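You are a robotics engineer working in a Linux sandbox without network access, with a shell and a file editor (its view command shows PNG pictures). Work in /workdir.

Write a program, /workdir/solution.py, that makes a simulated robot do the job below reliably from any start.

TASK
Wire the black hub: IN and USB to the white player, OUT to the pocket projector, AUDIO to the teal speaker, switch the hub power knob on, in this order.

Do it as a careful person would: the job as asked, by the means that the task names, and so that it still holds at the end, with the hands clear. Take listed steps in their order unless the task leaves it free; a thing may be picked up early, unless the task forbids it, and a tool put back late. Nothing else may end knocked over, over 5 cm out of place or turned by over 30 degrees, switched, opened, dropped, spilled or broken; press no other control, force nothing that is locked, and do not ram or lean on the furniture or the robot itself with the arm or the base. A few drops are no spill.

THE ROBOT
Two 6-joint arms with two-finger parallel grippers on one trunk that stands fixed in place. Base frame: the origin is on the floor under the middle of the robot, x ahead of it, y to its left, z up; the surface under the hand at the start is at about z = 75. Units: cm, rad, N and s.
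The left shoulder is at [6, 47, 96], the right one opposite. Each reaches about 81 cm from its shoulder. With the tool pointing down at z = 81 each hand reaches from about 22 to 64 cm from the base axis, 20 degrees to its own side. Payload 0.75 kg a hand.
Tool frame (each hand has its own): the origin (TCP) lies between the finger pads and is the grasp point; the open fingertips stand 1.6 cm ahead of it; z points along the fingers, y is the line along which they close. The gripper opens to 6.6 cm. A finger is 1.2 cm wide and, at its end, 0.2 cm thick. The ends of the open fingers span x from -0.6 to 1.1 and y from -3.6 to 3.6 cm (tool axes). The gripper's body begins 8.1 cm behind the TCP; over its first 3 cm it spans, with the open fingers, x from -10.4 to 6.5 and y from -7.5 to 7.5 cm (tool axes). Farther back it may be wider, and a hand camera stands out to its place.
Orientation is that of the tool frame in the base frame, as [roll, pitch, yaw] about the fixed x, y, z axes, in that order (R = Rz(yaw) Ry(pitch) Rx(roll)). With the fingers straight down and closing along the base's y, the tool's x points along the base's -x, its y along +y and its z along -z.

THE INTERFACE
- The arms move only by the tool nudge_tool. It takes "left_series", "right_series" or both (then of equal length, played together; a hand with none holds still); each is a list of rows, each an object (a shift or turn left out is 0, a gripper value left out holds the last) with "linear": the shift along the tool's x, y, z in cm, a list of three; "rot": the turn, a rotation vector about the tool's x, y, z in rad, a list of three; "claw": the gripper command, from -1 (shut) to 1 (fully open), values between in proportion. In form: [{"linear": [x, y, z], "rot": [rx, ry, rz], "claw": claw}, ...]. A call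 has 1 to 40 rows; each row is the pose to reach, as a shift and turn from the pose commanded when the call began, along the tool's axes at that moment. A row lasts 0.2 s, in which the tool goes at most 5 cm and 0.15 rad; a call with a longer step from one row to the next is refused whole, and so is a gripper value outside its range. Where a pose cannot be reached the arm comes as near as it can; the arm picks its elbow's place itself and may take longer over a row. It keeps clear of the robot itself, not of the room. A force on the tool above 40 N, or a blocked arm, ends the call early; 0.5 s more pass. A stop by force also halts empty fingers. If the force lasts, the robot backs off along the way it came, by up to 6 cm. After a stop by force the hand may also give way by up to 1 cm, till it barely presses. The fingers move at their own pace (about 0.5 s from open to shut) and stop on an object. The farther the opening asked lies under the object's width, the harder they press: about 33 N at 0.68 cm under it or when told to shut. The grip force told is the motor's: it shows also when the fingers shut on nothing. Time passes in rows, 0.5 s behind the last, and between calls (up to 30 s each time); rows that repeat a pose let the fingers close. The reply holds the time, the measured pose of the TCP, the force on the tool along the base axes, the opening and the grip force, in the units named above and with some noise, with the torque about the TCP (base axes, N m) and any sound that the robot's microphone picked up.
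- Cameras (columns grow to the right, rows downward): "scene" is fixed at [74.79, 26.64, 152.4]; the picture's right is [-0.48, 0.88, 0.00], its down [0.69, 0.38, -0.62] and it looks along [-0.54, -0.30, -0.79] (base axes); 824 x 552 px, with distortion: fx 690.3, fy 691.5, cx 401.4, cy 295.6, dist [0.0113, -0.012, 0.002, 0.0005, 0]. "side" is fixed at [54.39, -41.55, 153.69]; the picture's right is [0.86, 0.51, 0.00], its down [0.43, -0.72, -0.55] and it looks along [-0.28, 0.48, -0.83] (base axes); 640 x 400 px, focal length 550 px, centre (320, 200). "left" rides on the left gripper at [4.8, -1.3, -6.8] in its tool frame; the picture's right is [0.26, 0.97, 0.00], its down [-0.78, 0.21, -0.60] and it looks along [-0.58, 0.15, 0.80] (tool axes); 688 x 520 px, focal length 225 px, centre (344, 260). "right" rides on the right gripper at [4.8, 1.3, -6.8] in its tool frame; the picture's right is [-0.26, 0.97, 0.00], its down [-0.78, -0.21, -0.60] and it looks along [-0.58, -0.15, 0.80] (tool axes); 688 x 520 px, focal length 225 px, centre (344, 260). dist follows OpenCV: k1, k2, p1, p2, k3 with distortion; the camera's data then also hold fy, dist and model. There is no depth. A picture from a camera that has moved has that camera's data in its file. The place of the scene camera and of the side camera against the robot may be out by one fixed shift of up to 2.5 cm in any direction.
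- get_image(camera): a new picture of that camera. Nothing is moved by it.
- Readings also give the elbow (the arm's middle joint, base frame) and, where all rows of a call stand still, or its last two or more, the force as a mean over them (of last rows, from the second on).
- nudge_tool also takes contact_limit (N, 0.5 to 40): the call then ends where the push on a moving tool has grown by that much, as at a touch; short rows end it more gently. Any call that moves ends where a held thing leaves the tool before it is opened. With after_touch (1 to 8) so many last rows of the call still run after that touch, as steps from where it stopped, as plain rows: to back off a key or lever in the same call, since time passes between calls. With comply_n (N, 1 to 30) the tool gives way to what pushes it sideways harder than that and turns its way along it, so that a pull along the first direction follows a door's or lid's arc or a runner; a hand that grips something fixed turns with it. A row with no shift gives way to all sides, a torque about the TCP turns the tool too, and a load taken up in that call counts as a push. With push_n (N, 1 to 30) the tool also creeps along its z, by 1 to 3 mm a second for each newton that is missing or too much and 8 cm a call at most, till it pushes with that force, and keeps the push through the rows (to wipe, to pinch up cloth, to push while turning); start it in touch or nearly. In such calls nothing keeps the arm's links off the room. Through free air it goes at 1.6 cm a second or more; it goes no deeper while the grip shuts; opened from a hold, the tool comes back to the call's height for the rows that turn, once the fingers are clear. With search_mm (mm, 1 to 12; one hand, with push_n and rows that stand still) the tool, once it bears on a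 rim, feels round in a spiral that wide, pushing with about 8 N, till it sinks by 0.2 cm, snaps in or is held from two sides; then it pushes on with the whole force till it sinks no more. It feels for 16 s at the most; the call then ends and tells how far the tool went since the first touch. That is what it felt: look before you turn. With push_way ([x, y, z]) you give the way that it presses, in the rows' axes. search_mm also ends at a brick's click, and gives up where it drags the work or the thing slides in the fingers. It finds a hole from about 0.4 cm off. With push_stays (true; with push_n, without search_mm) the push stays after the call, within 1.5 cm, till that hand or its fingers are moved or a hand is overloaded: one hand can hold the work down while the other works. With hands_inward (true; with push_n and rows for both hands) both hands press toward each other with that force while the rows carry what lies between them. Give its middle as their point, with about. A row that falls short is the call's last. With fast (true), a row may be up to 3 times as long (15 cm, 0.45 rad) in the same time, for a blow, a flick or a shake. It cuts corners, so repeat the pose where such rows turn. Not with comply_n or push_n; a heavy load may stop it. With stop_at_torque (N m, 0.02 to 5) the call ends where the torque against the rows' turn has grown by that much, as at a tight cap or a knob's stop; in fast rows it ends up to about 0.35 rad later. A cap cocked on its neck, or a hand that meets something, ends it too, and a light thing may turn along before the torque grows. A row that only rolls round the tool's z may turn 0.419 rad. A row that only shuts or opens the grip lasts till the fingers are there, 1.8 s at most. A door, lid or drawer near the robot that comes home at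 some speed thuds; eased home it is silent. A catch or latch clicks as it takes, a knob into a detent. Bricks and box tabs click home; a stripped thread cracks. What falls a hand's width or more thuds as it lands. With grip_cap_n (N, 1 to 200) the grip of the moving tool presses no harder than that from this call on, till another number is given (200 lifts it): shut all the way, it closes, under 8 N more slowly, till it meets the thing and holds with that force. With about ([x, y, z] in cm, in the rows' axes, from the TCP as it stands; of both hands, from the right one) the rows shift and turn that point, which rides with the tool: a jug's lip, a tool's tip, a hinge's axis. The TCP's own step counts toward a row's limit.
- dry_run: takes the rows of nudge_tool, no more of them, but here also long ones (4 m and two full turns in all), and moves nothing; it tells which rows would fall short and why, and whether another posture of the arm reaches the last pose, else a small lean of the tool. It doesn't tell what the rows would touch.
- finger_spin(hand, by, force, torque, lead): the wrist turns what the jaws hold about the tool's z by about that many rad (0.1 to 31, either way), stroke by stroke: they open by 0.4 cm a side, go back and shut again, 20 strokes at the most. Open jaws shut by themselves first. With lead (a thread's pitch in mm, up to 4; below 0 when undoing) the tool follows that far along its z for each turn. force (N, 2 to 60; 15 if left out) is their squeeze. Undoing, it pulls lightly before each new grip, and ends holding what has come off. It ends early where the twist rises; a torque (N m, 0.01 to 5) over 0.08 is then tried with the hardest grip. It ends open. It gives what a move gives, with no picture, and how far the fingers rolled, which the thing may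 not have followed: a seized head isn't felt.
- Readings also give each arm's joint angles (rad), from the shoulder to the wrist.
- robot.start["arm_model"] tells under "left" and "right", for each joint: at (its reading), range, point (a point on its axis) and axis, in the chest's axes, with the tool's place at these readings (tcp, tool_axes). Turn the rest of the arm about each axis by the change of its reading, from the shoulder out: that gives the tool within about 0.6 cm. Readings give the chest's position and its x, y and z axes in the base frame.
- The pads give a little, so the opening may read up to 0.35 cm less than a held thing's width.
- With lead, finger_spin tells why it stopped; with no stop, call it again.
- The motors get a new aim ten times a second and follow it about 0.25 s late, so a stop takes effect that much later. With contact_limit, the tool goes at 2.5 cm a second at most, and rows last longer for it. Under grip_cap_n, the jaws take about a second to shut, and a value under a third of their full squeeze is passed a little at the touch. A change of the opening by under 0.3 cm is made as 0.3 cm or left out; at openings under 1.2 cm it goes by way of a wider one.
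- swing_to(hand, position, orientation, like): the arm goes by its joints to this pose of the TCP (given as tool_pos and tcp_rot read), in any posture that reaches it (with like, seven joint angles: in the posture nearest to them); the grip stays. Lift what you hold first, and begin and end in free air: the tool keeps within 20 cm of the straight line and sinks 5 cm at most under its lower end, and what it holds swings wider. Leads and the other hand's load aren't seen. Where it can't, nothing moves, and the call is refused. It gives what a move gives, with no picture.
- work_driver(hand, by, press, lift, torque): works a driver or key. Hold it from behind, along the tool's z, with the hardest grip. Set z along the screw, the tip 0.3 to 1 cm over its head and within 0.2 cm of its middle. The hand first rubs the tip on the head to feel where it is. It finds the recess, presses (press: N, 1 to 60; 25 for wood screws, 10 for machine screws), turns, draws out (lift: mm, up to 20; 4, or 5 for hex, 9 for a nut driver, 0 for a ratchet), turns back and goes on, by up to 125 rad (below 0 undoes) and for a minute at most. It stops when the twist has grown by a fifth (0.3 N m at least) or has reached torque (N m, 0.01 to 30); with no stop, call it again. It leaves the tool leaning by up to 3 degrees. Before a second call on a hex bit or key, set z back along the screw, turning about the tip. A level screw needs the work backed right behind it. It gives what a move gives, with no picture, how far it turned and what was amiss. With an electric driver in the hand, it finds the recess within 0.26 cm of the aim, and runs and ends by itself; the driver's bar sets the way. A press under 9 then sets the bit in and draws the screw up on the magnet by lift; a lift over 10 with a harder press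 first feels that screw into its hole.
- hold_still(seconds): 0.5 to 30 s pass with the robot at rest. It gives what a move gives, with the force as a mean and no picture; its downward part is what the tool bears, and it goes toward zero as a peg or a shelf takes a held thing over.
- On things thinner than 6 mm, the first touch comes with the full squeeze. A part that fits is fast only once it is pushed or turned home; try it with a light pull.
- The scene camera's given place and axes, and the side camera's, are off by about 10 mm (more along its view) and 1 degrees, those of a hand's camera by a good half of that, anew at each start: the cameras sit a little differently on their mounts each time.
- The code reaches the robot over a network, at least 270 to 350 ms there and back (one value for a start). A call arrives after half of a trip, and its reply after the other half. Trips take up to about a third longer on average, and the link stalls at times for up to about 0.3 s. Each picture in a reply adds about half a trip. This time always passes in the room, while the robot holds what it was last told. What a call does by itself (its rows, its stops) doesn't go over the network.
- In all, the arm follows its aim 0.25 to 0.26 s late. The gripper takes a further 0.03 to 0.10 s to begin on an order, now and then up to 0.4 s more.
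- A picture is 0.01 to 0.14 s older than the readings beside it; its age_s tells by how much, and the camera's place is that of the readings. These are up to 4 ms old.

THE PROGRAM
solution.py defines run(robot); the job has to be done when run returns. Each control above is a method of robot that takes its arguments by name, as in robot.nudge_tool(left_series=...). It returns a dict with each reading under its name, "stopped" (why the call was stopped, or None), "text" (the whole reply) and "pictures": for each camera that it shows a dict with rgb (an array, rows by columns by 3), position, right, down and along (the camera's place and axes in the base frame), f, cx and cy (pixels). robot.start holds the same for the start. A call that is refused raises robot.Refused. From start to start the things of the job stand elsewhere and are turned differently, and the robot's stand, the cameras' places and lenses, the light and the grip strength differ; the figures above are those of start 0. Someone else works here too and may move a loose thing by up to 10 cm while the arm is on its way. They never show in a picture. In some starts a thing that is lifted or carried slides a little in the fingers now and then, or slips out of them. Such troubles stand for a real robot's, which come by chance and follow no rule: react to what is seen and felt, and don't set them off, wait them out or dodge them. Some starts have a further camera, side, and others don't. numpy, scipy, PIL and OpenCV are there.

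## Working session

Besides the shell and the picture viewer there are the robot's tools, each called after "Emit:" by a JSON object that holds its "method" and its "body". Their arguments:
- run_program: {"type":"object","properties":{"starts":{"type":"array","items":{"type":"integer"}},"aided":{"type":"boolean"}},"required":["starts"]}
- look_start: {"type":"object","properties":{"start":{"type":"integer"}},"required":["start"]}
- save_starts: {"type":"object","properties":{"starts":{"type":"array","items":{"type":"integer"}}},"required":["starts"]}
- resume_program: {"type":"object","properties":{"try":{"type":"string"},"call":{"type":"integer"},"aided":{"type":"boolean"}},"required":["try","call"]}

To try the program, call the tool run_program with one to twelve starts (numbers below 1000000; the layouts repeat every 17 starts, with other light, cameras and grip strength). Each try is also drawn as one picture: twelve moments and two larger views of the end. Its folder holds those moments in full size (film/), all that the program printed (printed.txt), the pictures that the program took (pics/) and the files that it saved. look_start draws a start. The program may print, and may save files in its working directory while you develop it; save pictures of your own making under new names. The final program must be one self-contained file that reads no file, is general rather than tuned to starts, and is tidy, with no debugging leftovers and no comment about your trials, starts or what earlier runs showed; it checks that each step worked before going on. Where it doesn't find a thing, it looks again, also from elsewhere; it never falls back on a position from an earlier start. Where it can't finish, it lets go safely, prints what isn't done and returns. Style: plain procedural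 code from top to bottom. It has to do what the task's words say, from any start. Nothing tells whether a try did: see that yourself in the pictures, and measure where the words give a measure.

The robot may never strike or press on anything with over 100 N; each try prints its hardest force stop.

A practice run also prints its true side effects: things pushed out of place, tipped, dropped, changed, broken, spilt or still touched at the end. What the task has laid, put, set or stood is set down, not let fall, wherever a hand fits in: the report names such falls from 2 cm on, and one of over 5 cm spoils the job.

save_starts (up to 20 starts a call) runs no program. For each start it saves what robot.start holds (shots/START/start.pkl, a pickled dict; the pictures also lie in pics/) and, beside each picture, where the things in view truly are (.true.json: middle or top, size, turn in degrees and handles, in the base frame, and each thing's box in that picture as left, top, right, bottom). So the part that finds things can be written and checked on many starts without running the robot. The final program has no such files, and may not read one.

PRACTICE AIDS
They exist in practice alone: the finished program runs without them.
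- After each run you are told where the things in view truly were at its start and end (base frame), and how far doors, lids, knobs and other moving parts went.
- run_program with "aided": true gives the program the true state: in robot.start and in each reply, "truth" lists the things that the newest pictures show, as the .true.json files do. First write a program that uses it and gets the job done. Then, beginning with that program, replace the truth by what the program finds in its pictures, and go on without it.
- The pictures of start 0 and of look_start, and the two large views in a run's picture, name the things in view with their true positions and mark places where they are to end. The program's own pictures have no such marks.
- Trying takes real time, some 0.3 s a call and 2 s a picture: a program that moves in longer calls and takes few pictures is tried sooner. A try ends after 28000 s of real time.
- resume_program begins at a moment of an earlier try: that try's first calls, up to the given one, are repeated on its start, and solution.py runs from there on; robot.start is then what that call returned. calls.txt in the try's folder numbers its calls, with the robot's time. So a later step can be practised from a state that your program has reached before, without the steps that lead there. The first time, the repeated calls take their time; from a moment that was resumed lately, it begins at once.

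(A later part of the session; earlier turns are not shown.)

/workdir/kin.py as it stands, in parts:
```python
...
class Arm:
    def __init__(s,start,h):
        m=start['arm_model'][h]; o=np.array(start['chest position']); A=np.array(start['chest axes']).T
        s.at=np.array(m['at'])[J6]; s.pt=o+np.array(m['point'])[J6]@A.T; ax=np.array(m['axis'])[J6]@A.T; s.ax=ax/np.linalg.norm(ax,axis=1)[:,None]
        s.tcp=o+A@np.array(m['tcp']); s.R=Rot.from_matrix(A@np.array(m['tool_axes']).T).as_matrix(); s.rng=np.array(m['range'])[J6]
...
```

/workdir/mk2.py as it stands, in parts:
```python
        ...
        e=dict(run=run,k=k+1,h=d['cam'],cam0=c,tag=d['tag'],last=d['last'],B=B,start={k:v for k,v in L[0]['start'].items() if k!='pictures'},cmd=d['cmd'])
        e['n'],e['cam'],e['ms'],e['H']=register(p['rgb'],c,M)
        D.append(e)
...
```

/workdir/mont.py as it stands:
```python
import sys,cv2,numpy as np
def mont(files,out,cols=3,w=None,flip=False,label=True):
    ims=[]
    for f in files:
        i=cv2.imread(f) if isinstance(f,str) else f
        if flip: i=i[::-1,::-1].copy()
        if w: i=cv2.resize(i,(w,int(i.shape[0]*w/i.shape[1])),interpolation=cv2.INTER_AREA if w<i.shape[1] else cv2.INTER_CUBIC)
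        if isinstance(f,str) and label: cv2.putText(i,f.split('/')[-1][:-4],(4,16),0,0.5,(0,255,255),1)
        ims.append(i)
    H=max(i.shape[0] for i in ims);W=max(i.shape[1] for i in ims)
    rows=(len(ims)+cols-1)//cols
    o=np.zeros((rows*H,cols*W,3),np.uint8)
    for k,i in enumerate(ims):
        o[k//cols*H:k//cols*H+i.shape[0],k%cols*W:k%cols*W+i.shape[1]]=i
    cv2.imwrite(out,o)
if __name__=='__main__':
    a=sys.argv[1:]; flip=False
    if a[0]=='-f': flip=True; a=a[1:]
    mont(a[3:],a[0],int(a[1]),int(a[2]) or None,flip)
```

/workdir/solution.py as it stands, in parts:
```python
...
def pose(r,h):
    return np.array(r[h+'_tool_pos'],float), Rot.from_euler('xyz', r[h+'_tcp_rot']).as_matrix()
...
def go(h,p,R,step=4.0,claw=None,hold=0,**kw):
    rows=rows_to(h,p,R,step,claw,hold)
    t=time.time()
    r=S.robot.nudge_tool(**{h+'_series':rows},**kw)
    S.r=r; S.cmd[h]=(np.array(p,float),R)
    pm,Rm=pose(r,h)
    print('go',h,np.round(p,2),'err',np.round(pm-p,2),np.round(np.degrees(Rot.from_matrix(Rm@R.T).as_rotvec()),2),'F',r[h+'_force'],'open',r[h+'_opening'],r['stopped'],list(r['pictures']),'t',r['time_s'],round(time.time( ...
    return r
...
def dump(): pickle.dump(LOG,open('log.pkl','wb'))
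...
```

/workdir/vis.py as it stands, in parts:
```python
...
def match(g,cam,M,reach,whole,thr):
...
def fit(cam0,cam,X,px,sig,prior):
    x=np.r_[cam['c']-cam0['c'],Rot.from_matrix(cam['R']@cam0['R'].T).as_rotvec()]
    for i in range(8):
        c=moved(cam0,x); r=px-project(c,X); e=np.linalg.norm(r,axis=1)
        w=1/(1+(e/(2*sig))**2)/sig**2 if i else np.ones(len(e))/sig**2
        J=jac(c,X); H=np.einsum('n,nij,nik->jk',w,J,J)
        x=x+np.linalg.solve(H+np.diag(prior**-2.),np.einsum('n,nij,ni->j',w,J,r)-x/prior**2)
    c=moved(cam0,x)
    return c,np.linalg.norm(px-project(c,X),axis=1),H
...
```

View /workdir/v/a.png

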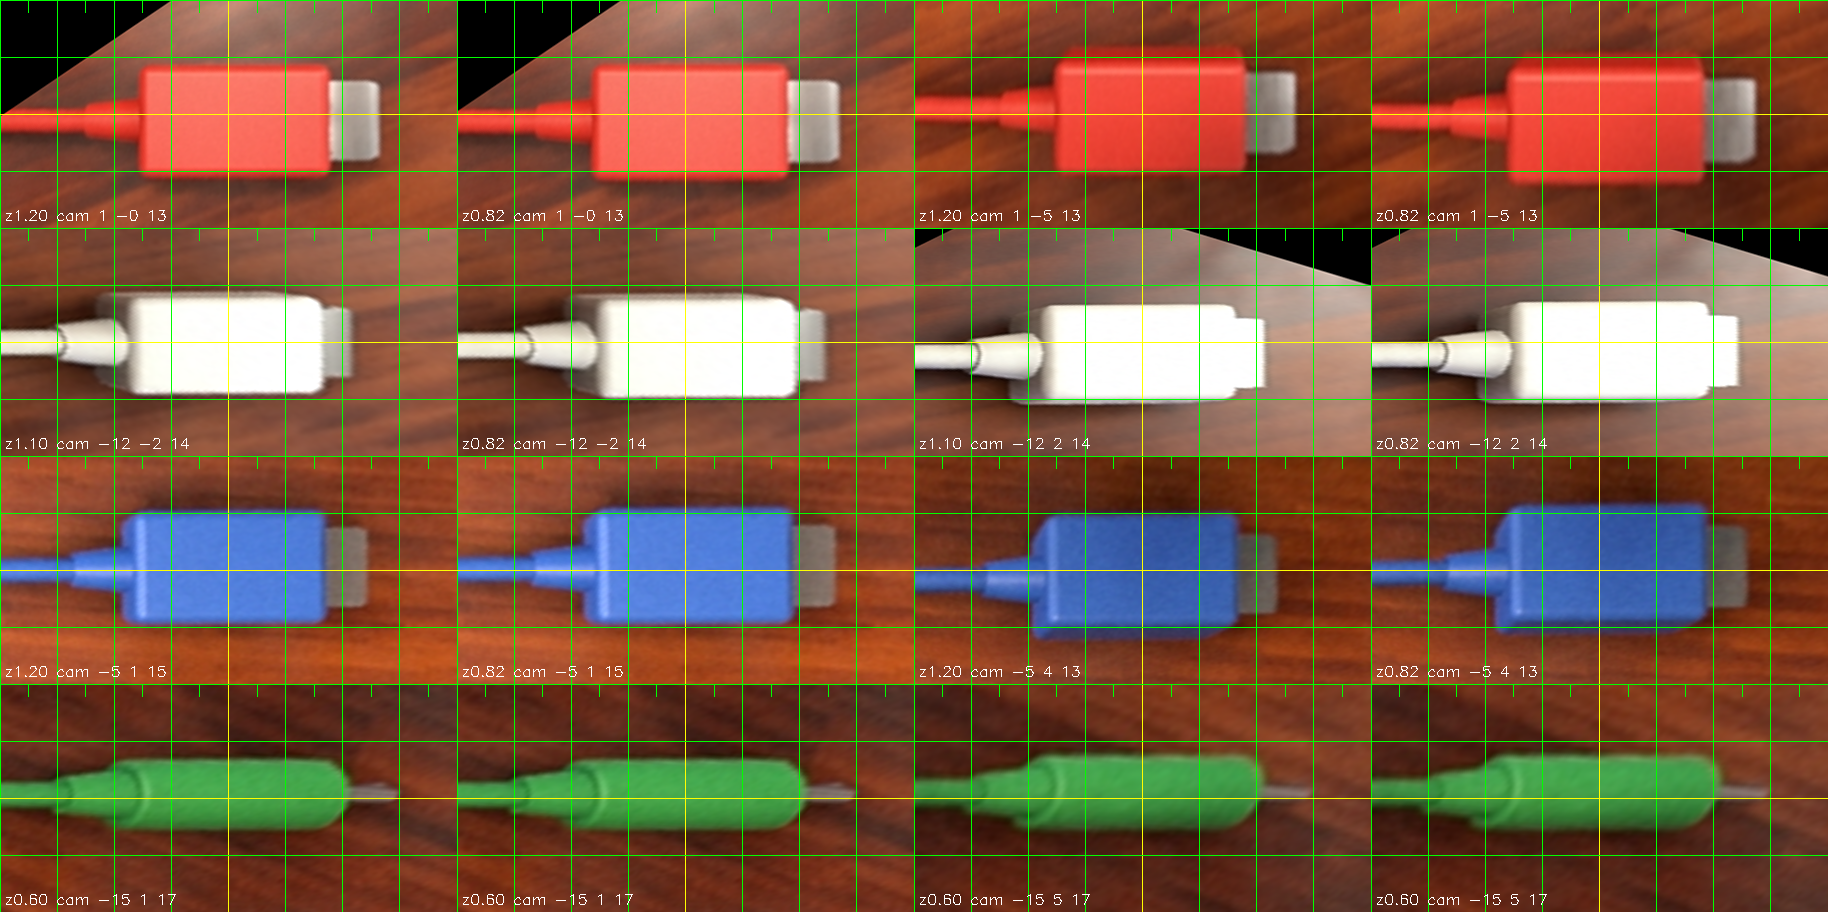

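```bash
cd /workdir; mkdir -p src; cat > src/a_head.py <<'E'
"""Wire the hub to the player, the projector and the speaker, then switch it on.

All places are in the board frame (cm): x = 0 is the devices' socket face and x runs into
them, y = 0 is the hub's middle and y runs to the left, z = 0 is the table top.
"""
from types import SimpleNamespace

import cv2
import numpy as np
from scipy.spatial.transform import Rotation

HANDS = ("left", "right")
SIDE = {"left": 1, "right": -1}
OTHER = {"left": "right", "right": "left"}
X, Y, Z = np.eye(3)
TABLE_HEIGHT = 75.0
FULL_OPENING = 6.6

# Sockets: printed word, y, letter height, ink (1 light, -1 dark), height of the device.
SOCKETS = {
    "hub USB": ("USB", 7.5, 0.95, 1, 6.2),
    "hub IN": ("IN", 2.5, 0.95, 1, 6.2),
    "hub OUT": ("OUT", -2.5, 0.95, 1, 6.2),
    "hub AUDIO": ("AUDIO", -7.5, 0.88, 1, 6.2),
    "player USB": ("USB", 21.7, 0.95, -1, 6.2),
    "player VIDEO": ("VIDEO", 16.3, 0.9, -1, 6.2),
    "projector VIDEO": ("VIDEO", -17.5, 0.9, -1, 6.2),
    "speaker AUDIO": ("AUDIO", -30.53, 0.88, 1, 6.8),
}
SOCKET_Z = 4.6

S = SimpleNamespace()


class Trouble(Exception):
    """A step that could not be done."""


def turn(vector):
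    return cv2.Rodrigues(np.asarray(vector, float))[0]


def turn_of(matrix):
    return Rotation.from_matrix(matrix).as_rotvec()


def norm(vector):
    return float(np.linalg.norm(vector))


def wrap(angle):
    return (angle + np.pi) % (2 * np.pi) - np.pi


def tool_axes(heading=0.0, tilt=0.0, lean=0.0):
    """Fingers down, tilted ahead along the heading, the wrist leaning to its right."""
    return turn(heading * Z) @ turn(lean * X) @ turn(-tilt * Y) @ np.diag([-1.0, 1.0, -1.0])

E
cat > src/b_arm.py <<'E'

# ---------------------------------------------------------------- arms

JOINTS = [0, 1, 3, 4, 5, 6]
# How far each joint stays behind its command when it rises, and when it falls (rad).
LAG_UP = np.array([3.0, 8.0, 10.0, 1.5, 2.0, 3.0]) / 1000
LAG_DOWN = np.array([-2.5, -19.0, -4.0, -2.0, -6.0, -3.0]) / 1000


def read_pose(reply, hand):
    return (np.array(reply[hand + "_tool_pos"], float),
            Rotation.from_euler("xyz", reply[hand + "_tcp_rot"]).as_matrix())


def load_arm(start, hand):
    model = start["arm_model"][hand]
    chest, axes = np.array(start["chest position"]), np.array(start["chest axes"]).T
    spin = np.array(model["axis"])[JOINTS] @ axes.T
    p, R = read_pose(start, hand)
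    picture = start["pictures"][hand]
    return SimpleNamespace(
        at=np.array(model["at"])[JOINTS], range=np.array(model["range"])[JOINTS],
        points=chest + np.array(model["point"])[JOINTS] @ axes.T,
        axes=spin / np.linalg.norm(spin, axis=1)[:, None], tcp=p, tool=R,
        eye=R.T @ (picture["position"] - p), eye_axes=R.T @ picture_axes(picture),
        q=np.array(model["at"])[JOINTS], command=(p, R), up=LAG_UP.copy(), down=LAG_DOWN.copy(),
        opening=start[hand + "_opening"], force=np.zeros(3))


def picture_axes(picture):
    return Rotation.from_matrix(np.array([picture[k] for k in ("right", "down", "along")]).T).as_matrix()


def forward(hand, q):
    """Tool pose, joint points and joint axes in the base frame."""
    arm = S.arm[hand]
    R, shift, points, axes = np.eye(3), np.zeros(3), [], []
    for point, axis, angle in zip(arm.points, arm.axes, q - arm.at):
        points.append(R @ point + shift)
        axes.append(R @ axis)
        R = R @ turn(axis * angle)
        shift = points[-1] - R @ point
    return R @ arm.tcp + shift, R @ arm.tool, np.array(points), np.array(axes)


def jacobian(point, points, axes):
    return np.vstack([np.cross(axes, point - points).T, axes.T])


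def inverse(hand, p, R, q):
    """Joint angles near q for a base frame pose; None where there are none."""
    for _ in range(40):
        now_p, now_R, points, axes = forward(hand, q)
        step = np.linalg.solve(jacobian(now_p, points, axes), np.r_[p - now_p, turn_of(R @ now_R.T)])
        size = np.abs(step).max()
        q = q + step * min(1.0, 0.35 / max(size, 1e-9))
        if size < 1e-4:
            return q
    return None


def errors_of(hand):
    """This arm's joint offsets and camera mount errors, as calibrated so far."""
    first = 4 + 12 * HANDS.index(hand)
    return S.fit[first:first + 6], S.fit[first + 6:first + 9], S.fit[first + 9:first + 12]


def to_board(p, R):
    back = turn(-S.fit[3] * Z)
    return back @ (p - S.fit[:3]), back @ R


def to_base(p, R):
    ahead = turn(S.fit[3] * Z)
    return ahead @ np.asarray(p, float) + S.fit[:3], ahead @ R


def tool_pose(hand, q=None):
    """Where the tool truly is, in the board frame."""
    q = S.arm[hand].q if q is None else q
    return to_board(*forward(hand, q + errors_of(hand)[0])[:2])


def joints_for(hand, p, R, near):
    offsets = errors_of(hand)[0]
    q = inverse(hand, *to_base(p, R), near + offsets)
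    if q is None:
        raise Trouble(f"the {hand} hand does not reach {np.round(p, 1)}")
    return q - offsets


def stretch(hand, p, R):
    """Distance from the shoulder to the wrist at this tool pose."""
    arm = S.arm[hand]
    p, R = to_base(p, R)
    return norm(p + R @ arm.tool.T @ (arm.points[4] - arm.tcp) - arm.points[1])


def take_readings(reply):
    for hand in HANDS:
        arm = S.arm[hand]
        angles = np.array(reply[hand + "_joint angles"])[JOINTS]
        q = inverse(hand, *read_pose(reply, hand), angles)
        arm.q = angles if q is None else q
        arm.opening = reply[hand + "_opening"]
        force = reply.get(hand + "_mean force", reply[hand + "_force"])
        arm.force = turn(-S.fit[3] * Z) @ force
    S.reply = reply


def send(hand, aims, opening=None, **options):
    """Play joint aims as rows; True if the call ran to its end."""
    arm = S.arm[hand]
    for first in range(0, len(aims), 40):
        p0, R0 = arm.command
        rows = []
        for q in aims[first:first + 40]:
            p, R = forward(hand, q)[:2]
            rows.append({"linear": (R0.T @ (p - p0)).tolist(), "rot": turn_of(R0.T @ R).tolist()})
        if opening is not None:
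            rows[0]["claw"] = float(np.clip(2 * opening / FULL_OPENING - 1, -1, 1))
        take_readings(S.robot.nudge_tool(**{hand + "_series": rows}, **options))
        arm.command = p, R
        if S.reply["stopped"]:
            arm.command = forward(hand, arm.q)[:2]
            return False
    return True


def commanded_joints(hand):
    arm = S.arm[hand]
    q = inverse(hand, *arm.command, arm.q)
    return arm.q if q is None else q


def aims_along(hand, poses, step):
    """Joint aims that lead the tool straight through the poses in spite of friction."""
    arm = S.arm[hand]
    (p0, R0), path = tool_pose(hand), [arm.q]
    for p, R in poses:
        shift, spin = np.asarray(p, float) - p0, turn_of(R @ R0.T)
        count = int(np.ceil(max(norm(shift) / step, norm(spin) / 0.1, 1e-6)))
        for k in range(1, count + 1):
            path.append(joints_for(hand, p0 + shift * k / count, turn(spin * k / count) @ R0, path[-1]))
        p0, R0 = np.asarray(p, float), R
    lag, aims, anchor = commanded_joints(hand) - arm.q, [], arm.q
    for before, q in zip(path, path[1:]):
        going = np.abs(q - anchor) > SLACK
        wanted = np.where(going, np.where(q > anchor, arm.up, arm.down), lag)
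        anchor = np.where(going, q, anchor)
        if not aims or np.abs(wanted - lag).max() > 0.012:
            aims.append((before + (q - before) * (0.5 if aims else 0.0)) + lag + 0.7 * (wanted - lag))
        lag = wanted
        aims.append(q + lag)
    return aims, path


SLACK = np.array([0.6, 0.5, 0.8, 2.0, 2.0, 4.0]) / 1000


def move(hand, poses, step=3.0, opening=None, rest=0, **options):
    aims, _ = aims_along(hand, poses, step)
    return send(hand, aims + aims[-1:] * rest, opening, **options)


def settle(hand, p, R, within=0.05, tries=7, step=0.6):
    """Creep to the pose, learning each joint's lag; returns the distance left."""
    arm = S.arm[hand]
    for _ in range(tries):
        now_p, now_R = tool_pose(hand)
        if norm(now_p - p) < within and norm(turn_of(R @ now_R.T)) < 0.012:
            break
        before = arm.q
        aims, path = aims_along(hand, [(p, R)], step)
        if not send(hand, aims):
            break
        way, lag = path[-1] - before, aims[-1] - arm.q
        moved = (arm.q - before) * np.sign(way) > 0.001
        lag = np.where(moved, lag, lag + np.clip(way, -0.003, 0.003) * 0.5)
        arm.up = np.where(way > SLACK, np.clip(lag, LAG_UP - 0.02, LAG_UP + 0.02), arm.up)
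        arm.down = np.where(way < -SLACK, np.clip(lag, LAG_DOWN - 0.025, LAG_DOWN + 0.02), arm.down)
        note("settle", hand, tool_pose(hand)[0] - p, "way", way * 1000, "got", (arm.q - before) * 1000, "lag", lag * 1000)
    return norm(tool_pose(hand)[0] - p)


def grip(hand, opening, **options):
    send(hand, [commanded_joints(hand)], opening, **options)
    return S.arm[hand].opening

E
cat > src/c_board.py <<'E'

# ---------------------------------------------------------------- the board's lettering

def arc(x, y, rx, ry, first, last):
    return [(x + rx * np.cos(a), y + ry * np.sin(a)) for a in np.radians(np.linspace(first, last, 13))]


# Bold letters, 100 units high: advance and pen strokes.
GLYPHS = {
    "A": (105, [[(11, -9), (50, 98), (55, 98), (94, -9)], [(28, 33), (77, 33)]]),
    "B": (105, [[(20, -9), (20, 109)], [(20, 92)] + arc(60, 72, 22, 20, 90, -90) + [(20, 52)],
                arc(62, 30, 26, 22, 90, -90) + [(20, 8)]]),
    "D": (105, [[(20, -9), (20, 109)], [(20, 92)] + arc(50, 50, 38, 42, 90, -90) + [(20, 8)]]),
    "E": (97, [[(20, -9), (20, 109)], [(20, 92), (80, 92)], [(20, 51), (76, 51)], [(20, 8), (83, 8)]]),
    "F": (89, [[(20, -9), (20, 109)], [(20, 92), (76, 92)], [(20, 48), (74, 48)]]),
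    "I": (40, [[(20, -9), (20, 109)]]),
    "N": (105, [[(19, -9), (19, 109)], [(86, -9), (86, 109)], [(22, 100), (83, 0)]]),
    "O": (113, [arc(56.5, 50, 40, 43, 0, 180) + arc(56.5, 50, 40, 43, 180, 360)]),
    "S": (97, [arc(48, 73, 30, 20, 15, 250) + arc(49, 28, 32, 21, 70, -168)]),
    "T": (89, [[(10, 92), (79, 92)], [(44.5, 92), (44.5, -9)]]),
    "U": (105, [[(19, 109)] + arc(52.5, 39, 33.5, 32, 180, 360) + [(86, 109)]]),
    "V": (97, [[(9, 109), (46, 3), (51, 3), (88, 109)]]),
}
MARGIN = 45


def make_label(word, middle, down, height, ink):
    """A printed word: its bitmap, the boxes round its letters and where its pixels lie."""
    width = sum(GLYPHS[letter][0] for letter in word) + 2 * MARGIN
    bitmap, x, letters = np.zeros((100 + 2 * MARGIN, width), np.uint8), MARGIN, []
    for letter in word:
        advance, strokes = GLYPHS[letter]
        for stroke in strokes:
            line = [((x + u - 0.5) * 8, (MARGIN + 99.5 - v) * 8) for u, v in stroke]
            cv2.polylines(bitmap, [np.int32(line)], False, 255, 17, cv2.LINE_AA, 3)
        if letter != "I":
            letters.append((x - 12, x + advance + 12))
        x += advance
    bitmap[:MARGIN - 1] = bitmap[MARGIN + 101:] = 0
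    axes = np.array([-Y, down]) * height / 100
    return SimpleNamespace(
        bitmap=cv2.GaussianBlur(np.float32(bitmap) * ink, (0, 0), 2), letters=letters,
        word=[(MARGIN - 20, width - MARGIN + 20)], axes=axes, facing=np.cross(down, -Y),
        corner=np.array(middle) - (np.array(bitmap.shape[::-1]) - 1) / 2 @ axes)


def make_labels():
    labels = [make_label("OFF", (6.665, 3.057, 6.2), -X, 0.923, 1),
              make_label("ON", (6.675, -2.716, 6.2), -X, 0.94, 1)]
    for word, y, height, ink, top in SOCKETS.values():
        labels.append(make_label(word, (0, y + 0.007, SOCKET_Z - 2), -Z, height, ink))
        narrow = 0.977 if word in ("USB", "OUT") else 1
        labels.append(make_label(word, (0.86, y + 0.01, top), -X, height * narrow, ink))
    return labels


def project(camera, points):
    local = (np.asarray(points, float) - camera.p) @ camera.R
    return local[..., :2] / np.maximum(local[..., 2:], 1e-3) * camera.f + camera.centre


def shifted(camera, change):
    return SimpleNamespace(**{**vars(camera), "p": camera.p + change[:3], "R": turn(change[3:]) @ camera.R})


def best_match(grey, template, mask, corner, reach):
    """Score and sub-pixel shift of the masked template near its expected corner."""
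    size, count = np.array(template.shape[::-1]), float(mask.sum())
    low, high = np.maximum(corner - reach, 0), np.minimum(corner + size + reach, grey.shape[::-1])
    if count < 45 or (high - low < size + 3).any():
        return 0, None
    window = grey[low[1]:high[1], low[0]:high[0]]
    window = window - window.mean()
    template = (template - (template * mask).sum() / count) * mask
    total = cv2.matchTemplate(window, mask, cv2.TM_CCORR)
    spread = cv2.matchTemplate(window * window, mask, cv2.TM_CCORR) - total ** 2 / count
    score = cv2.matchTemplate(window, template / (norm(template) + 1e-9), cv2.TM_CCORR)
    score /= np.sqrt(np.maximum(spread, 0) + 4 * count)
    _, best, _, (i, j) = cv2.minMaxLoc(score)
    if not (0 < i < score.shape[1] - 1 and 0 < j < score.shape[0] - 1):
        return 0, None
    z = score[j - 1:j + 2, i - 1:i + 2].astype(float)
    slope = np.array([z[1, 2] - z[1, 0], z[2, 1] - z[0, 1]]) / 2
    twist = (z[2, 2] + z[0, 0] - z[0, 2] - z[2, 0]) / 4
    bend = np.array([[z[1, 2] + z[1, 0] - 2 * z[1, 1], twist], [twist, z[2, 1] + z[0, 1] - 2 * z[1, 1]]])
    if np.linalg.det(bend) < 1e-5:
        return 0, None
    return best, low - corner + [i, j] + np.clip(-np.linalg.solve(bend, slope), -1, 1)


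def match_lettering(grey, camera, reach, whole_words, least):
    """Pairs of a point on the board and the pixel where its word or letter is seen, best first."""
    found = []
    for label in S.labels:
        rows, columns = label.bitmap.shape
        outline = np.float32([(0, 0), (columns - 1, 0), (columns - 1, rows - 1), (0, rows - 1)])
        points = label.corner + outline @ label.axes
        sight, pixels = camera.p - points.mean(0), project(camera, points)
        low, high = np.floor(pixels.min(0)).astype(int) - 3, np.ceil(pixels.max(0)).astype(int) + 4
        if (sight @ label.facing < 0.15 * norm(sight) or (high - low).max() > 400
                or ((points - camera.p) @ camera.R[:, 2]).min() < 2
                or (high < 0).any() or (low > grey.shape[::-1]).any()):
            continue
        warp = cv2.getPerspectiveTransform(outline, np.float32((pixels - low) * 3 + 1))
        drawn = cv2.warpPerspective(label.bitmap, warp, tuple((high - low) * 3))
        drawn = cv2.GaussianBlur(drawn, (0, 0), 2.2)[1::3, 1::3]
        for left, right in label.word if whole_words else label.letters:
            top, bottom = MARGIN - 25, MARGIN + 125
            box = label.corner + np.array([(left, top), (right, top), (right, bottom), (left, bottom)]) @ label.axes
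            quad = project(camera, box)
            a, b = np.floor(quad.min(0)).astype(int), np.ceil(quad.max(0)).astype(int) + 1
            template = drawn[a[1] - low[1]:b[1] - low[1], a[0] - low[0]:b[0] - low[0]]
            mask = cv2.fillConvexPoly(np.zeros(template.shape, np.float32), np.int32((quad - a) * 8), 1, 8, 3)
            score, shift = best_match(grey, template, mask, a, reach)
            if score > least:
                found.append((score, box.mean(0), project(camera, box.mean(0)) + shift))
    found.sort(key=lambda match: -match[0])
    return np.array([match[1] for match in found]), np.array([match[2] for match in found])


def pixel_jacobian(camera, points):
    """How the points' pixels change with the camera's shift and turn."""
    sight = points - camera.p
    local = sight @ camera.R
    rates = np.zeros((len(points), 2, 3))
    rates[:, 0, 0] = rates[:, 1, 1] = camera.f / local[:, 2]
    rates[:, :, 2] = -camera.f * local[:, :2] / local[:, 2:] ** 2
    rates = rates @ camera.R.T
    return np.concatenate([-rates, np.cross(rates, sight[:, None])], 2)


def fit_camera(guess, trust, points, pixels, noise):
    """The camera pose that explains the matches, its information matrix and the pixel errors."""
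    change = np.zeros(6)
    for k in range(10):
        camera = shifted(guess, change)
        miss, rates = pixels - project(camera, points), pixel_jacobian(camera, points)
        weight = 1 / (1 + (miss ** 2).sum(1) / (2 * noise * max(1, 2.0 ** (5 - k))) ** 2) / noise ** 2
        information = np.einsum("n,nij,nik->jk", weight, rates, rates)
        change += np.linalg.solve(information + trust, np.einsum("n,nij,ni->j", weight, rates, miss) - trust @ change)
    camera = shifted(guess, change)
    return camera, information, np.linalg.norm(pixels - project(camera, points), axis=1)


def register(rgb, guess, doubt):
    """True camera pose from the lettering, with its information matrix; None if too little shows."""
    grey = np.float32(rgb) @ np.float32([0.3, 0.5, 0.2])
    trust = np.linalg.inv(doubt)
    spread = np.sqrt(np.diag(doubt))
    reach = int(np.clip(3 * guess.f * (spread[:3].max() / max(guess.p[2], 10) + spread[3:].max()), 5, 130))
    best = (5 if reach < 12 else 11, None, None)
    for point, pixel in list(zip(*match_lettering(grey, guess, reach, True, 0.55)))[:8]:
        camera = fit_camera(guess, trust, point[None], pixel[None], 1)[0]
        for near, words, least, noise in ((min(reach, 12), True, 0.6, 1.5), (4, True, 0.65, 0.7),
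                                          (3, False, 0.75, 0.4), (2, False, 0.78, 0.2)):
            points, pixels = match_lettering(grey, camera, near, words, least)
            if not len(points):
                break
            camera, information, miss = fit_camera(guess, trust, points, pixels, noise)
        else:
            if (miss < 0.6).sum() > best[0]:
                best = (miss < 0.6).sum(), camera, information
        if best[1] is not None and (reach < 12 or best[0] > 24):
            break
    note("register", reach, best[0] if best[1] is not None else 0)
    return best[1:]


# ---------------------------------------------------------------- calibration

# Fitted: the board's place and turn; for each arm six joint offsets and its camera's shift and turn.
ARM_DOUBT = [0.012, 0.012, 0.012, 0.045, 0.045, 0.045, 0.5, 0.5, 0.5, 0.01, 0.01, 0.01]
FIT_DOUBT = np.array([10, 10, 1.0, 0.08] + 2 * ARM_DOUBT)
PICTURE_NOISE = np.diag(np.array([0.025] * 3 + [0.0012] * 3) ** 2)


def camera_at(hand, q):
    """The hand camera's pose in the board frame, and how it depends on the fitted values."""
    arm = S.arm[hand]
    offsets, shift, spin = errors_of(hand)
    p, R, points, axes = forward(hand, q + offsets)
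    eye = p + R @ (arm.eye + shift)
    rates, first = np.zeros((6, len(S.fit))), 4 + 12 * HANDS.index(hand)
    rates[:3, :3] = -np.eye(3)
    rates[:, 3] = -np.r_[np.cross(Z, eye - S.fit[:3]), Z]
    rates[:, first:first + 6] = jacobian(eye, points, axes)
    rates[:3, first + 6:first + 9] = rates[3:, first + 9:first + 12] = R
    return (*to_board(eye, R @ turn(spin) @ arm.eye_axes), np.kron(np.eye(2), turn(-S.fit[3] * Z)) @ rates)


def calibrate():
    """Fit the board's place and the arms' errors to all sightings of the lettering."""
    for _ in range(3):
        total, pull = np.diag(FIT_DOUBT ** -2.0), (S.guess - S.fit) / FIT_DOUBT ** 2
        for hand, q, camera, weight in S.sightings:
            p, R, rates = camera_at(hand, q)
            miss = np.r_[camera.p - p, turn_of(camera.R @ R.T)]
            if len(S.sightings) > 8:
                weight = weight / max(1, np.sqrt(miss @ weight @ miss / 20))
            total += rates.T @ weight @ rates
            pull += rates.T @ weight @ miss
        S.doubt = np.linalg.inv(total)
        S.fit = S.fit + S.doubt @ pull


def look(hand, learn=True):
    """Take a picture; any lettering in it improves the calibration."""
    picture = S.robot.get_image(camera=hand)["pictures"][hand]
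    arm = S.arm[hand]
    R = picture_axes(picture) @ arm.eye_axes.T
    q = inverse(hand, picture["position"] - R @ arm.eye, R, arm.q)
    arm.q = arm.q if q is None else q
    p, R, rates = camera_at(hand, arm.q)
    view = SimpleNamespace(p=p, R=R, f=picture["f"], centre=np.array([picture["cx"], picture["cy"]]),
                           rgb=picture["rgb"], hand=hand, q=arm.q, opening=arm.opening)
    seen, information = register(view.rgb, view, rates @ S.doubt @ rates.T + 16 * PICTURE_NOISE)
    view.true = seen
    if seen is not None:
        note("off", seen.p - p, np.degrees(turn_of(seen.R @ R.T)))
    if seen is not None and learn:
        weight = information @ np.linalg.inv(np.eye(6) + PICTURE_NOISE @ information)
        S.sightings.append((hand, arm.q, SimpleNamespace(p=seen.p, R=seen.R), weight))
        calibrate()
        view.p, view.R, _ = camera_at(hand, arm.q)
    keep(view)
    return view


def begin(robot):
    S.robot = robot
    S.arm = {hand: load_arm(robot.start, hand) for hand in HANDS}
    S.labels, S.sightings = make_labels(), []
    S.guess = np.zeros(len(FIT_DOUBT))
    S.guess[:3] = 48, 0, TABLE_HEIGHT
    S.fit, S.doubt = S.guess.copy(), np.diag(FIT_DOUBT ** 2)

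E
cat > src/dev.py <<'E'

# ---- development only
import pickle, traceback, time
DEV = SimpleNamespace(lines=[], views=[], calls=[], n=0, truth=None, t=0)
def fmt(a):
    if isinstance(a, (np.ndarray, list, tuple)):
        try: return '[' + ' '.join(('%.2f' % v).rstrip('0').rstrip('.') for v in np.ravel(a)) + ']'
        except Exception: return str(a)
    if isinstance(a, (float, np.floating)): return '%.2f' % a
    return str(a)
def note(*a):
    DEV.lines.append('%d %.0fs ' % (DEV.n, DEV.t) + ' '.join(fmt(x) for x in a))
def keep(view):
    d = {k: v for k, v in vars(view).items() if k not in ('rgb', 'true')}
    d.update(n=DEV.n, tool=tool_pose(view.hand), truth=DEV.truth, fit=S.fit.copy(), tag=getattr(DEV, 'tag', ''),
             true=None if view.true is None else (view.true.p, view.true.R))
    DEV.views.append(d)
class Spy:
    def __init__(s, robot): s.r = robot; s.start = robot.start; s.Refused = robot.Refused; DEV.truth = robot.start.get('truth')
    def __getattr__(s, name):
        def call(**kw):
            r = getattr(s.r, name)(**kw)
            DEV.n += 1; DEV.t = r.get('time_s', DEV.t)
            if r.get('truth'): DEV.truth = r['truth']
            DEV.calls.append((name, kw, {k: v for k, v in r.items() if k != 'pictures'}))
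            if r.get('stopped'): note('STOPPED', r['stopped'])
            for l in r['text'].split('\n'):
                if not l.startswith(('left_', 'right_', 'chest', 'time_s', 'taken', 'left joints', 'right joints')): note('TEXT', l)
            return r
        return call
_run = run
def run(robot):
    t = time.process_time()
    try: _run(Spy(robot))
    except Exception:
        note(traceback.format_exc()); print(traceback.format_exc()[-600:])
    finally:
        open('notes.txt', 'w').write('\n'.join(DEV.lines) + '\n')
        pickle.dump(dict(views=DEV.views, calls=DEV.calls, start={k: v for k, v in robot.start.items() if k != 'pictures'},
                         arm={h: vars(a) for h, a in S.arm.items()}, fit=S.fit), open('dev.pkl', 'wb'))
        print('cpu %.0f' % (time.process_time() - t), ' ' * getattr(DEV, 'pad', 0))
E
cat > src/x1.py <<'E'
def park(hand):
    move(hand, [(to_board(np.array([24, 36 * SIDE[hand], 100.]), np.eye(3))[0], tool_axes(0, 0))])

def survey():
    for hand in HANDS:
        s = SIDE[hand]
        park(OTHER[hand])
        move(hand, [(to_board(np.array([42, 8 * s, 100.]), np.eye(3))[0], tool_axes(0, 0.3))], opening=2.0)
        look(hand)
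        mid = 10 if s > 0 else -12
        for x, y, z, hd, tilt in ((-2, mid, 17, 0, .45), (-5, mid + 6 * s, 14, -.7 * s, .1), (-7, mid - 4*s, 13, .6 * s, .4), (-9, mid + 8*s, 12, 0, 0), (-3, mid + 8 * s, 12, 0, .5), (-3, mid - 3 * s, 12, -.3 * s, .5)):
            move(hand, [((x, y, z), tool_axes(hd, tilt))])
            look(hand)
        note('fit', S.fit[:4], np.degrees(errors_of(hand)[0]), errors_of(hand)[1], np.degrees(errors_of(hand)[2]))
        move(hand, [((-10, 15 * s, 20), tool_axes(0, 0))])

def true_plugs(colour):
    out = []
    for t in DEV.truth:
        if t['name'].startswith(colour) and t['name'].endswith('plug'):
            k = [u for u in S.robot.start['truth'] if 'knob' in u['name']][0]['centre']
            out.append((np.array(t['centre']) - [k[0] - 5.15, k[1], 75], np.radians(t['yaw'] + 90), t))
    return out

def run(robot):
    begin(robot)
    survey()
    park('right')
    hand = 'left'; tilt = np.radians(25)
    move(hand, [((-10, 15, 14), tool_axes(0.6, 0.2))], opening=3.6); look(hand)
    c, hd, t = min(true_plugs('red'), key=lambda e: e[0][0])
    u = np.array([np.cos(hd), np.sin(hd), 0]); front = c + 1.75 * u
    R = tool_axes(hd, tilt)
    tip = np.array([0.3, 0, 1.15])
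    p = front - 1.5 * u - R @ tip; p[2] = 2.1
    move(hand, [(p + 4 * Z, R)]); look(hand)
    settle(hand, p + 1.5 * Z, R, .1); look(hand)
    settle(hand, p, R, .05); look(hand); note('F', S.arm[hand].force)
    note('grip', grip(hand, 0)); look(hand); note('F', S.arm[hand].force, [e[:2] for e in true_plugs('red')])
    p, R = tool_pose(hand)
    front_t = R.T @ (front - p); axes_t = R.T @ turn(hd * Z)
    note('front in tool', front_t)
    move(hand, [(p + 6 * Z, R)], step=1.5); look(hand)
    Rg = axes_t.T
    goal = np.array([0, 2.5, 4.6]) - Rg @ front_t
    move(hand, [(goal + [-4, 0, 4], Rg)], step=2); look(hand); robot.get_image(camera='scene')
    move(hand, [(goal + [-3, 0, 0.3], Rg)], step=1); look(hand)
    settle(hand, goal + [-1.2, 0, 0], Rg); look(hand, False)
    note([e[2] for e in true_plugs('red')])
    for k in range(12):
        aim = goal + [-0.9 + .3 * k, 0, 0]
        arm = S.arm[hand]
        q = joints_for(hand, aim, Rg, arm.q); d = joints_for(hand, aim + .1 * X, Rg, q) - q
        send(hand, [q + np.where(d > 0, arm.up, arm.down)] * 3)
        v = look(hand, False)
        p, R = tool_pose(hand)
        note('push', aim - goal, 'at', p - goal, np.degrees(turn_of(R @ Rg.T)), 'F', arm.force, 'e', 1000 * (commanded_joints(hand) - arm.q), [e[0] for e in true_plugs('red')])
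        if arm.force[0] < -28: break
    robot.get_image(camera='side')
    move(hand, [tool_pose(hand)])
    grip(hand, 3.6); look(hand)
    p, R = tool_pose(hand)
    move(hand, [(p + 6 * Z, R)], step=1.5); look(hand); robot.get_image(camera='scene')
    note([e[2] for e in true_plugs('red')])
E
cat src/a_head.py src/b_arm.py src/c_board.py src/x1.py src/dev.py > solution.py; python3 -c "import solution"
```

```text
(no output)
```

Emit:
{"method": "run_program", "body": {"starts": [0], "aided": true}}

```text
start 0: the program ran to its end; ended at 123 s after 88 calls; force stops 0; side effects: none; picture: runs/004_start0/film.png
truly, at the start (base frame, cm): red video lead middle [35.3, 9.6, 75.3]; red video plug middle [42.0, 20.7, 75.6], turned -22.0 degrees; red video plug middle [38.1, 22.3, 75.6], turned -22.0 degrees; white power lead middle [25.7, 12.5, 75.2]; white power plug middle [32.2, 23.8, 75.5], turned -21.0 degrees; white power plug middle [28.2, 25.3, 75.5], turned -21.0 degrees; blue video lead middle [40.1, -4.0, 75.3]; blue video plug middle [43.2, -16.7, 75.6], turned -176.0 degrees; blue video plug middle [39.0, -17.0, 75.6], turned -176.0 degrees; green audio lead middle [26.8, -8.6, 75.3]; green audio plug middle [33.5, -20.1, 75.6], turned -159.0 degrees; green audio plug middle [29.6, -21.6, 75.6], turned -159.0 degrees; hub power knob middle [52.0, 4.0, 82.0], turned to 0.0 degrees (shut 0.0, open 90.0); video lead plug middle [62.0, -7.0, 75.5], turned 0.0 degrees
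truly, at the end (base frame, cm): red video lead middle [33.2, 4.8, 75.5]; red video plug middle [39.4, 16.8, 75.6], turned -28.0 degrees; red video plug middle [44.5, 6.4, 78.5], turned -89.0 degrees; white power lead middle [25.7, 12.5, 75.2]; white power plug middle [32.2, 23.8, 75.5], turned -21.0 degrees; white power plug middle [28.2, 25.3, 75.5], turned -21.0 degrees; blue video lead middle [40.1, -4.0, 75.3]; blue video plug middle [43.2, -16.7, 75.6], turned -176.0 degrees; blue video plug middle [39.0, -17.0, 75.6], turned -176.0 degrees; green audio lead middle [26.5, -8.8, 75.3]; green audio plug middle [33.5, -20.1, 75.6], turned -159.0 degrees; green audio plug middle [29.6, -21.6, 75.6], turned -159.0 degrees; hub power knob middle [52.0, 4.0, 82.0], turned to 0.0 degrees (shut 0.0, open 90.0); cross bit middle [67.5, 10.0, 77.1], turned -90.0 degrees; bit stand middle [67.5, 10.0, 75.8], turned -90.0 degrees; tin lid middle [68.5, 4.5, 77.0], turned -90.0 degrees
truly, parts that move: hub power knob turns from 0 (shut) to 90 (open) degrees: 0 at the start, 0 to 0 on the way, 0 at the end
cpu 5
```

```bash
cd /workdir; cut -c1-260 runs/004_start0/notes.txt; P=runs/004_start0/pics; ls $P | grep png | tr '\n' ' '
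```

```text
3 5s register 130 52
3 5s off [0.65 -4.15 0.37] [-0.54 -1.18 -2.99]
5 8s register 15 40
5 8s off [-0.38 0.1 -0.04] [0.25 -0 0.28]
7 11s register 18 14
7 11s off [-0.17 0.09 0.06] [-0.11 -0.01 0.16]
9 16s register 9 21
9 16s off [0.06 -0.03 -0] [0.16 -0.17 0.01]
11 20s register 7 15
11 20s off [0 -0 -0] [0.04 -0.04 0.06]
13 23s register 7 25
13 23s off [0.03 -0 -0.02] [0.05 -0.09 0.03]
15 26s register 7 45
15 26s off [-0.03 0.02 -0] [-0.02 0.01 -0.04]
15 26s fit [47.12 3.95 75.12 0] [0.01 -0.17 0.34 0.19 -1.68 -2.53] [0.15 -0.19 -0.58] [0.03 -0.47 0.14]
19 34s register 58 49
19 34s off [0.4 1.24 -0.53] [-0.11 -5.02 0.5]
21 37s register 8 41
21 37s off [0.03 0.03 0.01] [-0.02 -0.18 0.06]
23 40s register 17 13
23 40s off [0.05 0.41 -0.13] [0.03 0.29 0.08]
25 45s register 8 26
25 45s off [-0.12 0.05 0.01] [0.06 -0.03 -0.03]
27 48s register 7 8
27 48s off [-0.02 -0.02 -0] [0.09 0.05 0.02]
29 51s register 8 29
29 51s off [-0.09 -0.06 -0.02] [-0.04 -0.05 0.04]
31 54s register 7 38
31 54s off [0.06 -0.01 -0.01] [-0.03 -0.05 0.01]
31 54s fit [47.21 3.82 75.04 0] [1.56 0.24 -0.24 -4.18 -2.02 1.71] [-0.16 0.28 0.62] [-0.27 -0.58 0.05]
35 63s register 6 17
35 63s off [-0.05 -0.01 0.04] [-0.04 0.01 -0]
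37 66s register 10 0
38 69s settle left [-0.12 0 -0.05] way [2.52 53.79 3.82 -17.85 -52.21 32.15] got [3.15 51.84 8.75 -15.16 -56.85 31.01] lag [2.37 9.94 5.07 -4.69 -1.36 4.14]
39 70s settle left [-0.02 -0.04 -0.06] way [-0.63 1.94 -4.93 -2.69 4.64 1.14] got [-0.67 2.84 -4.82 -0.79 2.1 2.59] lag [-2.77 9.05 -4.11 -7.94 4.54 2.7]
40 70s register 10 0
41 72s settle left [0.12 -0.15 0.15] way [2.19 35.36 -3.14 -11.24 -27.63 19.45] got [3.02 34.45 -8.36 -12.22 -25.45 16.74] lag [1.54 9.95 1.12 -6.96 -3.55 6.85]
42 73s settle left [0.14 -0.08 -0.05] way [-0.83 0.9 5.22 0.98 -2.18 2.71] got [-0.65 4.32 0.86 -3.19 -3.39 11.03] lag [-3.36 6.54 10.93 -2.3 -2.34 -1.47]
43 74s settle left [-0.01 0 -0.04] way [-0.18 -3.41 4.36 4.17 1.2 -8.32] got [-0.91 -2.83 4.57 5.94 -0.31 -6.59] lag [-2.3 -19.58 10.73 -0.27 -0.23 -4.73]
44 74s register 10 0
44 74s F [2.5 -3.6 -2.1]
45 76s grip 1.89
46 76s register 10 0
46 76s F [1.99 -2.19 -0.9] [(array([-4.85, 16.7 ,  0.6 ]), np.float64(1.1868238913561442)), (array([-8.85, 18.3 ,  0.6 ]), np.float64(1.2042771838760873))]
46 76s front in tool [-0.82 -0.06 2.02]
48 79s register 8 11
48 79s off [-0.01 -0.06 0.01] [0.06 -0.11 0.07]
50 83s register 7 30
50 83s off [0.06 0.02 -0] [0.01 -0.06 -0.01]
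53 86s register 9 19
53 86s off [0.01 0.01 -0.03] [0.02 -0.06 -0.04]
54 88s settle left [0.01 0.21 -0.14] way [-26.15 35.01 -58.33 14.19 -3.76 -43.26] got [-29.33 35.87 -56.57 18.74 -0.95 -51.72] lag [-0.18 5.68 -0.65 -4.83 -6.66 3.73]
55 89s settle left [0.09 0.17 -0.09] way [3.19 -0.86 -1.76 -4.55 -2.82 8.47] got [0.09 0.21 -1.09 -4.07 -1.68 6.1] lag [6.13 -21.08 -1.31 -7.45 -7.8 9.22]
56 91s settle left [-0.02 -0.04 -0.01] way [3.09 -1.07 -0.67 -0.49 -1.14 2.37] got [3.7 0.52 -4.09 1.76 2.34 0.07] lag [5.53 -23.21 2.11 -9.94 -11.85 12.71]
57 91s register 9 22
57 91s off [0.01 0.01 0] [0.04 -0.07 -0.03]
57 91s [{'name': 'red video plug', 'centre': [39.4, 16.8, 75.6], 'size': [2.0, 1.2, 5.3], 'yaw': -28.0, 'tilt': 90, 'foot_top_z': [75.0, 76.2]}, {'name': 'red video plug', 'centre': [44.0, 6.5, 79.6], 'size': [2.0, 1.2, 5.3], 'yaw': -89.0, 'tilt': 90, 'foot_to
59 93s register 9 22
59 93s off [0.02 0 -0.01] [0.02 -0.01 -0.03]
59 93s push [-0.9 0 0] at [-1.08 0.03 -0.07] [0.41 0.15 0.03] F [-2.06 2.36 0.75] e [-3.54 4.64 -1.24 -3.82 -3.16 2.23] [-7.45 12.8 0.6 -2.85 2.6 4.5]
61 95s register 9 23
61 95s off [0.01 0.01 -0.02] [0.02 -0.07 -0.01]
61 95s push [-0.6 0 0] at [-0.9 -0.04 -0.09] [0.5 0.14 -0.16] F [-3.94 3.66 1.13] e [-6.27 4.99 -2.63 -2.74 -3.21 2.39] [-7.45 12.8 0.6 -2.65 2.5 4.5]
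63 97s register 9 25
63 97s off [-0 0 -0.03] [0.04 -0.11 -0.04]
63 97s push [-0.3 0 0] at [-0.8 -0.14 -0.09] [0.63 0.33 -0.08] F [-6.43 5.82 2.29] e [-10.16 4.13 0.02 -5.28 -10.1 0.75] [-7.45 12.8 0.6 -2.55 2.4 4.5]
65 99s register 9 23
65 99s off [0.01 0 -0.01] [0.02 -0.13 -0.01]
65 99s push [-0 0 0] at [-0.78 -0.16 -0.11] [0.74 0.48 -0.22] F [-8.58 7.05 3.42] e [-14.23 7.99 -7.33 -5.95 -10.11 -0.71] [-7.45 12.8 0.6 -2.55 2.4 4.5]
67 101s register 9 22
67 101s off [0.01 0.02 -0.02] [0.01 -0.13 -0.01]
67 101s push [0.3 0 0] at [-0.78 -0.19 -0.09] [0.82 0.7 0.12] F [-11.39 9.28 4.56] e [-18.88 10.43 -10.38 -7.6 -16.37 -8.85] [-7.45 12.8 0.6 -2.55 2.4 4.5]
69 103s register 9 25
69 103s off [-0.01 0.05 0.01] [0.01 -0.09 -0.03]
69 103s push [0.6 0 0] at [-0.74 -0.23 -0.11] [0.98 0.97 0.55] F [-16.86 14.4 9.2] e [-23.31 10.22 -9.37 -9.76 -25.75 -16.9] [-7.45 12.8 0.6 -2.45 2.4 4.5]
71 105s register 9 23
71 105s off [-0.03 0.04 -0.01] [0.01 -0.11 -0.02]
71 105s push [0.9 0 0] at [-0.71 -0.24 -0.11] [1.13 1.22 0.74] F [-19.37 16.14 10.68] e [-27.21 12.42 -12.32 -11.89 -31.76 -21.19] [-7.45 12.8 0.6 -2.45 2.4 4.5]
73 107s register 9 23
73 107s off [-0.04 0.04 0.01] [0.01 -0.14 -0]
73 107s push [1.2 0 0] at [-0.66 -0.26 -0.3] [1.54 1.59 0.67] F [-23.02 19.58 12.08] e [-30.74 9.36 -11.61 -14.76 -38.95 -19.39] [-7.45 12.8 0.6 -2.45 2.4 4.3]
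75 109s register 9 21
75 109s off [-0.01 0.04 0.02] [0.01 -0.15 -0.02]
75 109s push [1.5 0 0] at [-0.63 -0.25 -0.56] [1.77 1.92 0.69] F [-24.01 19.93 11.08] e [-33.96 7.54 -16.1 -16.48 -40.28 -21.96] [-7.45 12.8 0.6 -2.45 2.4 4.1]
77 111s register 10 22
77 111s off [-0.04 0.04 0.01] [0.01 -0.13 -0]
77 111s push [1.8 0 0] at [-0.52 -0.24 -0.82] [1.91 2.24 0.69] F [-24.57 20.2 8.69] e [-35.4 4.67 -18.91 -19.25 -40.05 -22.47] [-7.45 12.8 0.6 -2.45 2.4 3.8]
79 113s register 10 22
79 113s off [-0.03 0.07 0.02] [0.01 -0.13 -0.01]
79 113s push [2.1 0 0] at [-0.44 -0.26 -1.04] [2.05 2.5 0.76] F [-25.84 21.28 8.18] e [-38.18 2.59 -21.77 -20.59 -40.92 -25.8] [-7.45 12.8 0.6 -2.35 2.4 3.6]
81 116s register 10 20
81 116s off [-0.02 0.06 0.02] [0.02 -0.13 0]
81 116s push [2.4 0 0] at [-0.36 -0.25 -1.21] [2.16 2.79 0.81] F [-26.76 21.56 6.16] e [-40.4 2.48 -26.23 -22.8 -41.63 -28.04] [-7.45 12.8 0.6 -2.25 2.4 3.4]
85 119s register 9 21
85 119s off [-0.01 0.02 -0.01] [0.01 -0.12 0.01]
87 122s register 7 39
87 122s off [0.02 -0.01 0] [0.02 0 -0.02]
88 122s [{'name': 'red video plug', 'centre': [39.4, 16.8, 75.6], 'size': [2.0, 1.2, 5.3], 'yaw': -28.0, 'tilt': 90, 'foot_top_z': [75.0, 76.2]}, {'name': 'red video plug', 'centre': [44.5, 6.4, 78.5], 'size': [2.0, 1.2, 5.3], 'yaw': -89.0, 'tilt': 115, 'foot_
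000_left.png 000_right.png 000_scene.png 000_side.png 004_left.png 006_left.png 009_left.png 011_left.png 014_left.png 017_left.png 019_left.png 025_right.png 027_right.png 030_right.png 032_right.png 035_right.png 038_right.png 040_right.png 046_left.png 048_left.png 052_left.png 057_left.png 059_left.png 061_left.png 064_left.png 065_scene.png 067_left.png 072_left.png 074_left.png 077_left.png 079_left.png 081_left.png 084_left.png 086_left.png 088_left.png 091_left.png 093_left.png 095_left.png 098_left.png 100_left.png 101_side.png 104_left.png 107_left.png 108_scene.png 
```

```bash
cd /workdir; P=runs/004_start0/pics; python3 mont.py -f v/a.png 3 600 $P/{048,057,059,061,064,072,079,091,107}_left.png
```

```text
(no output)
```

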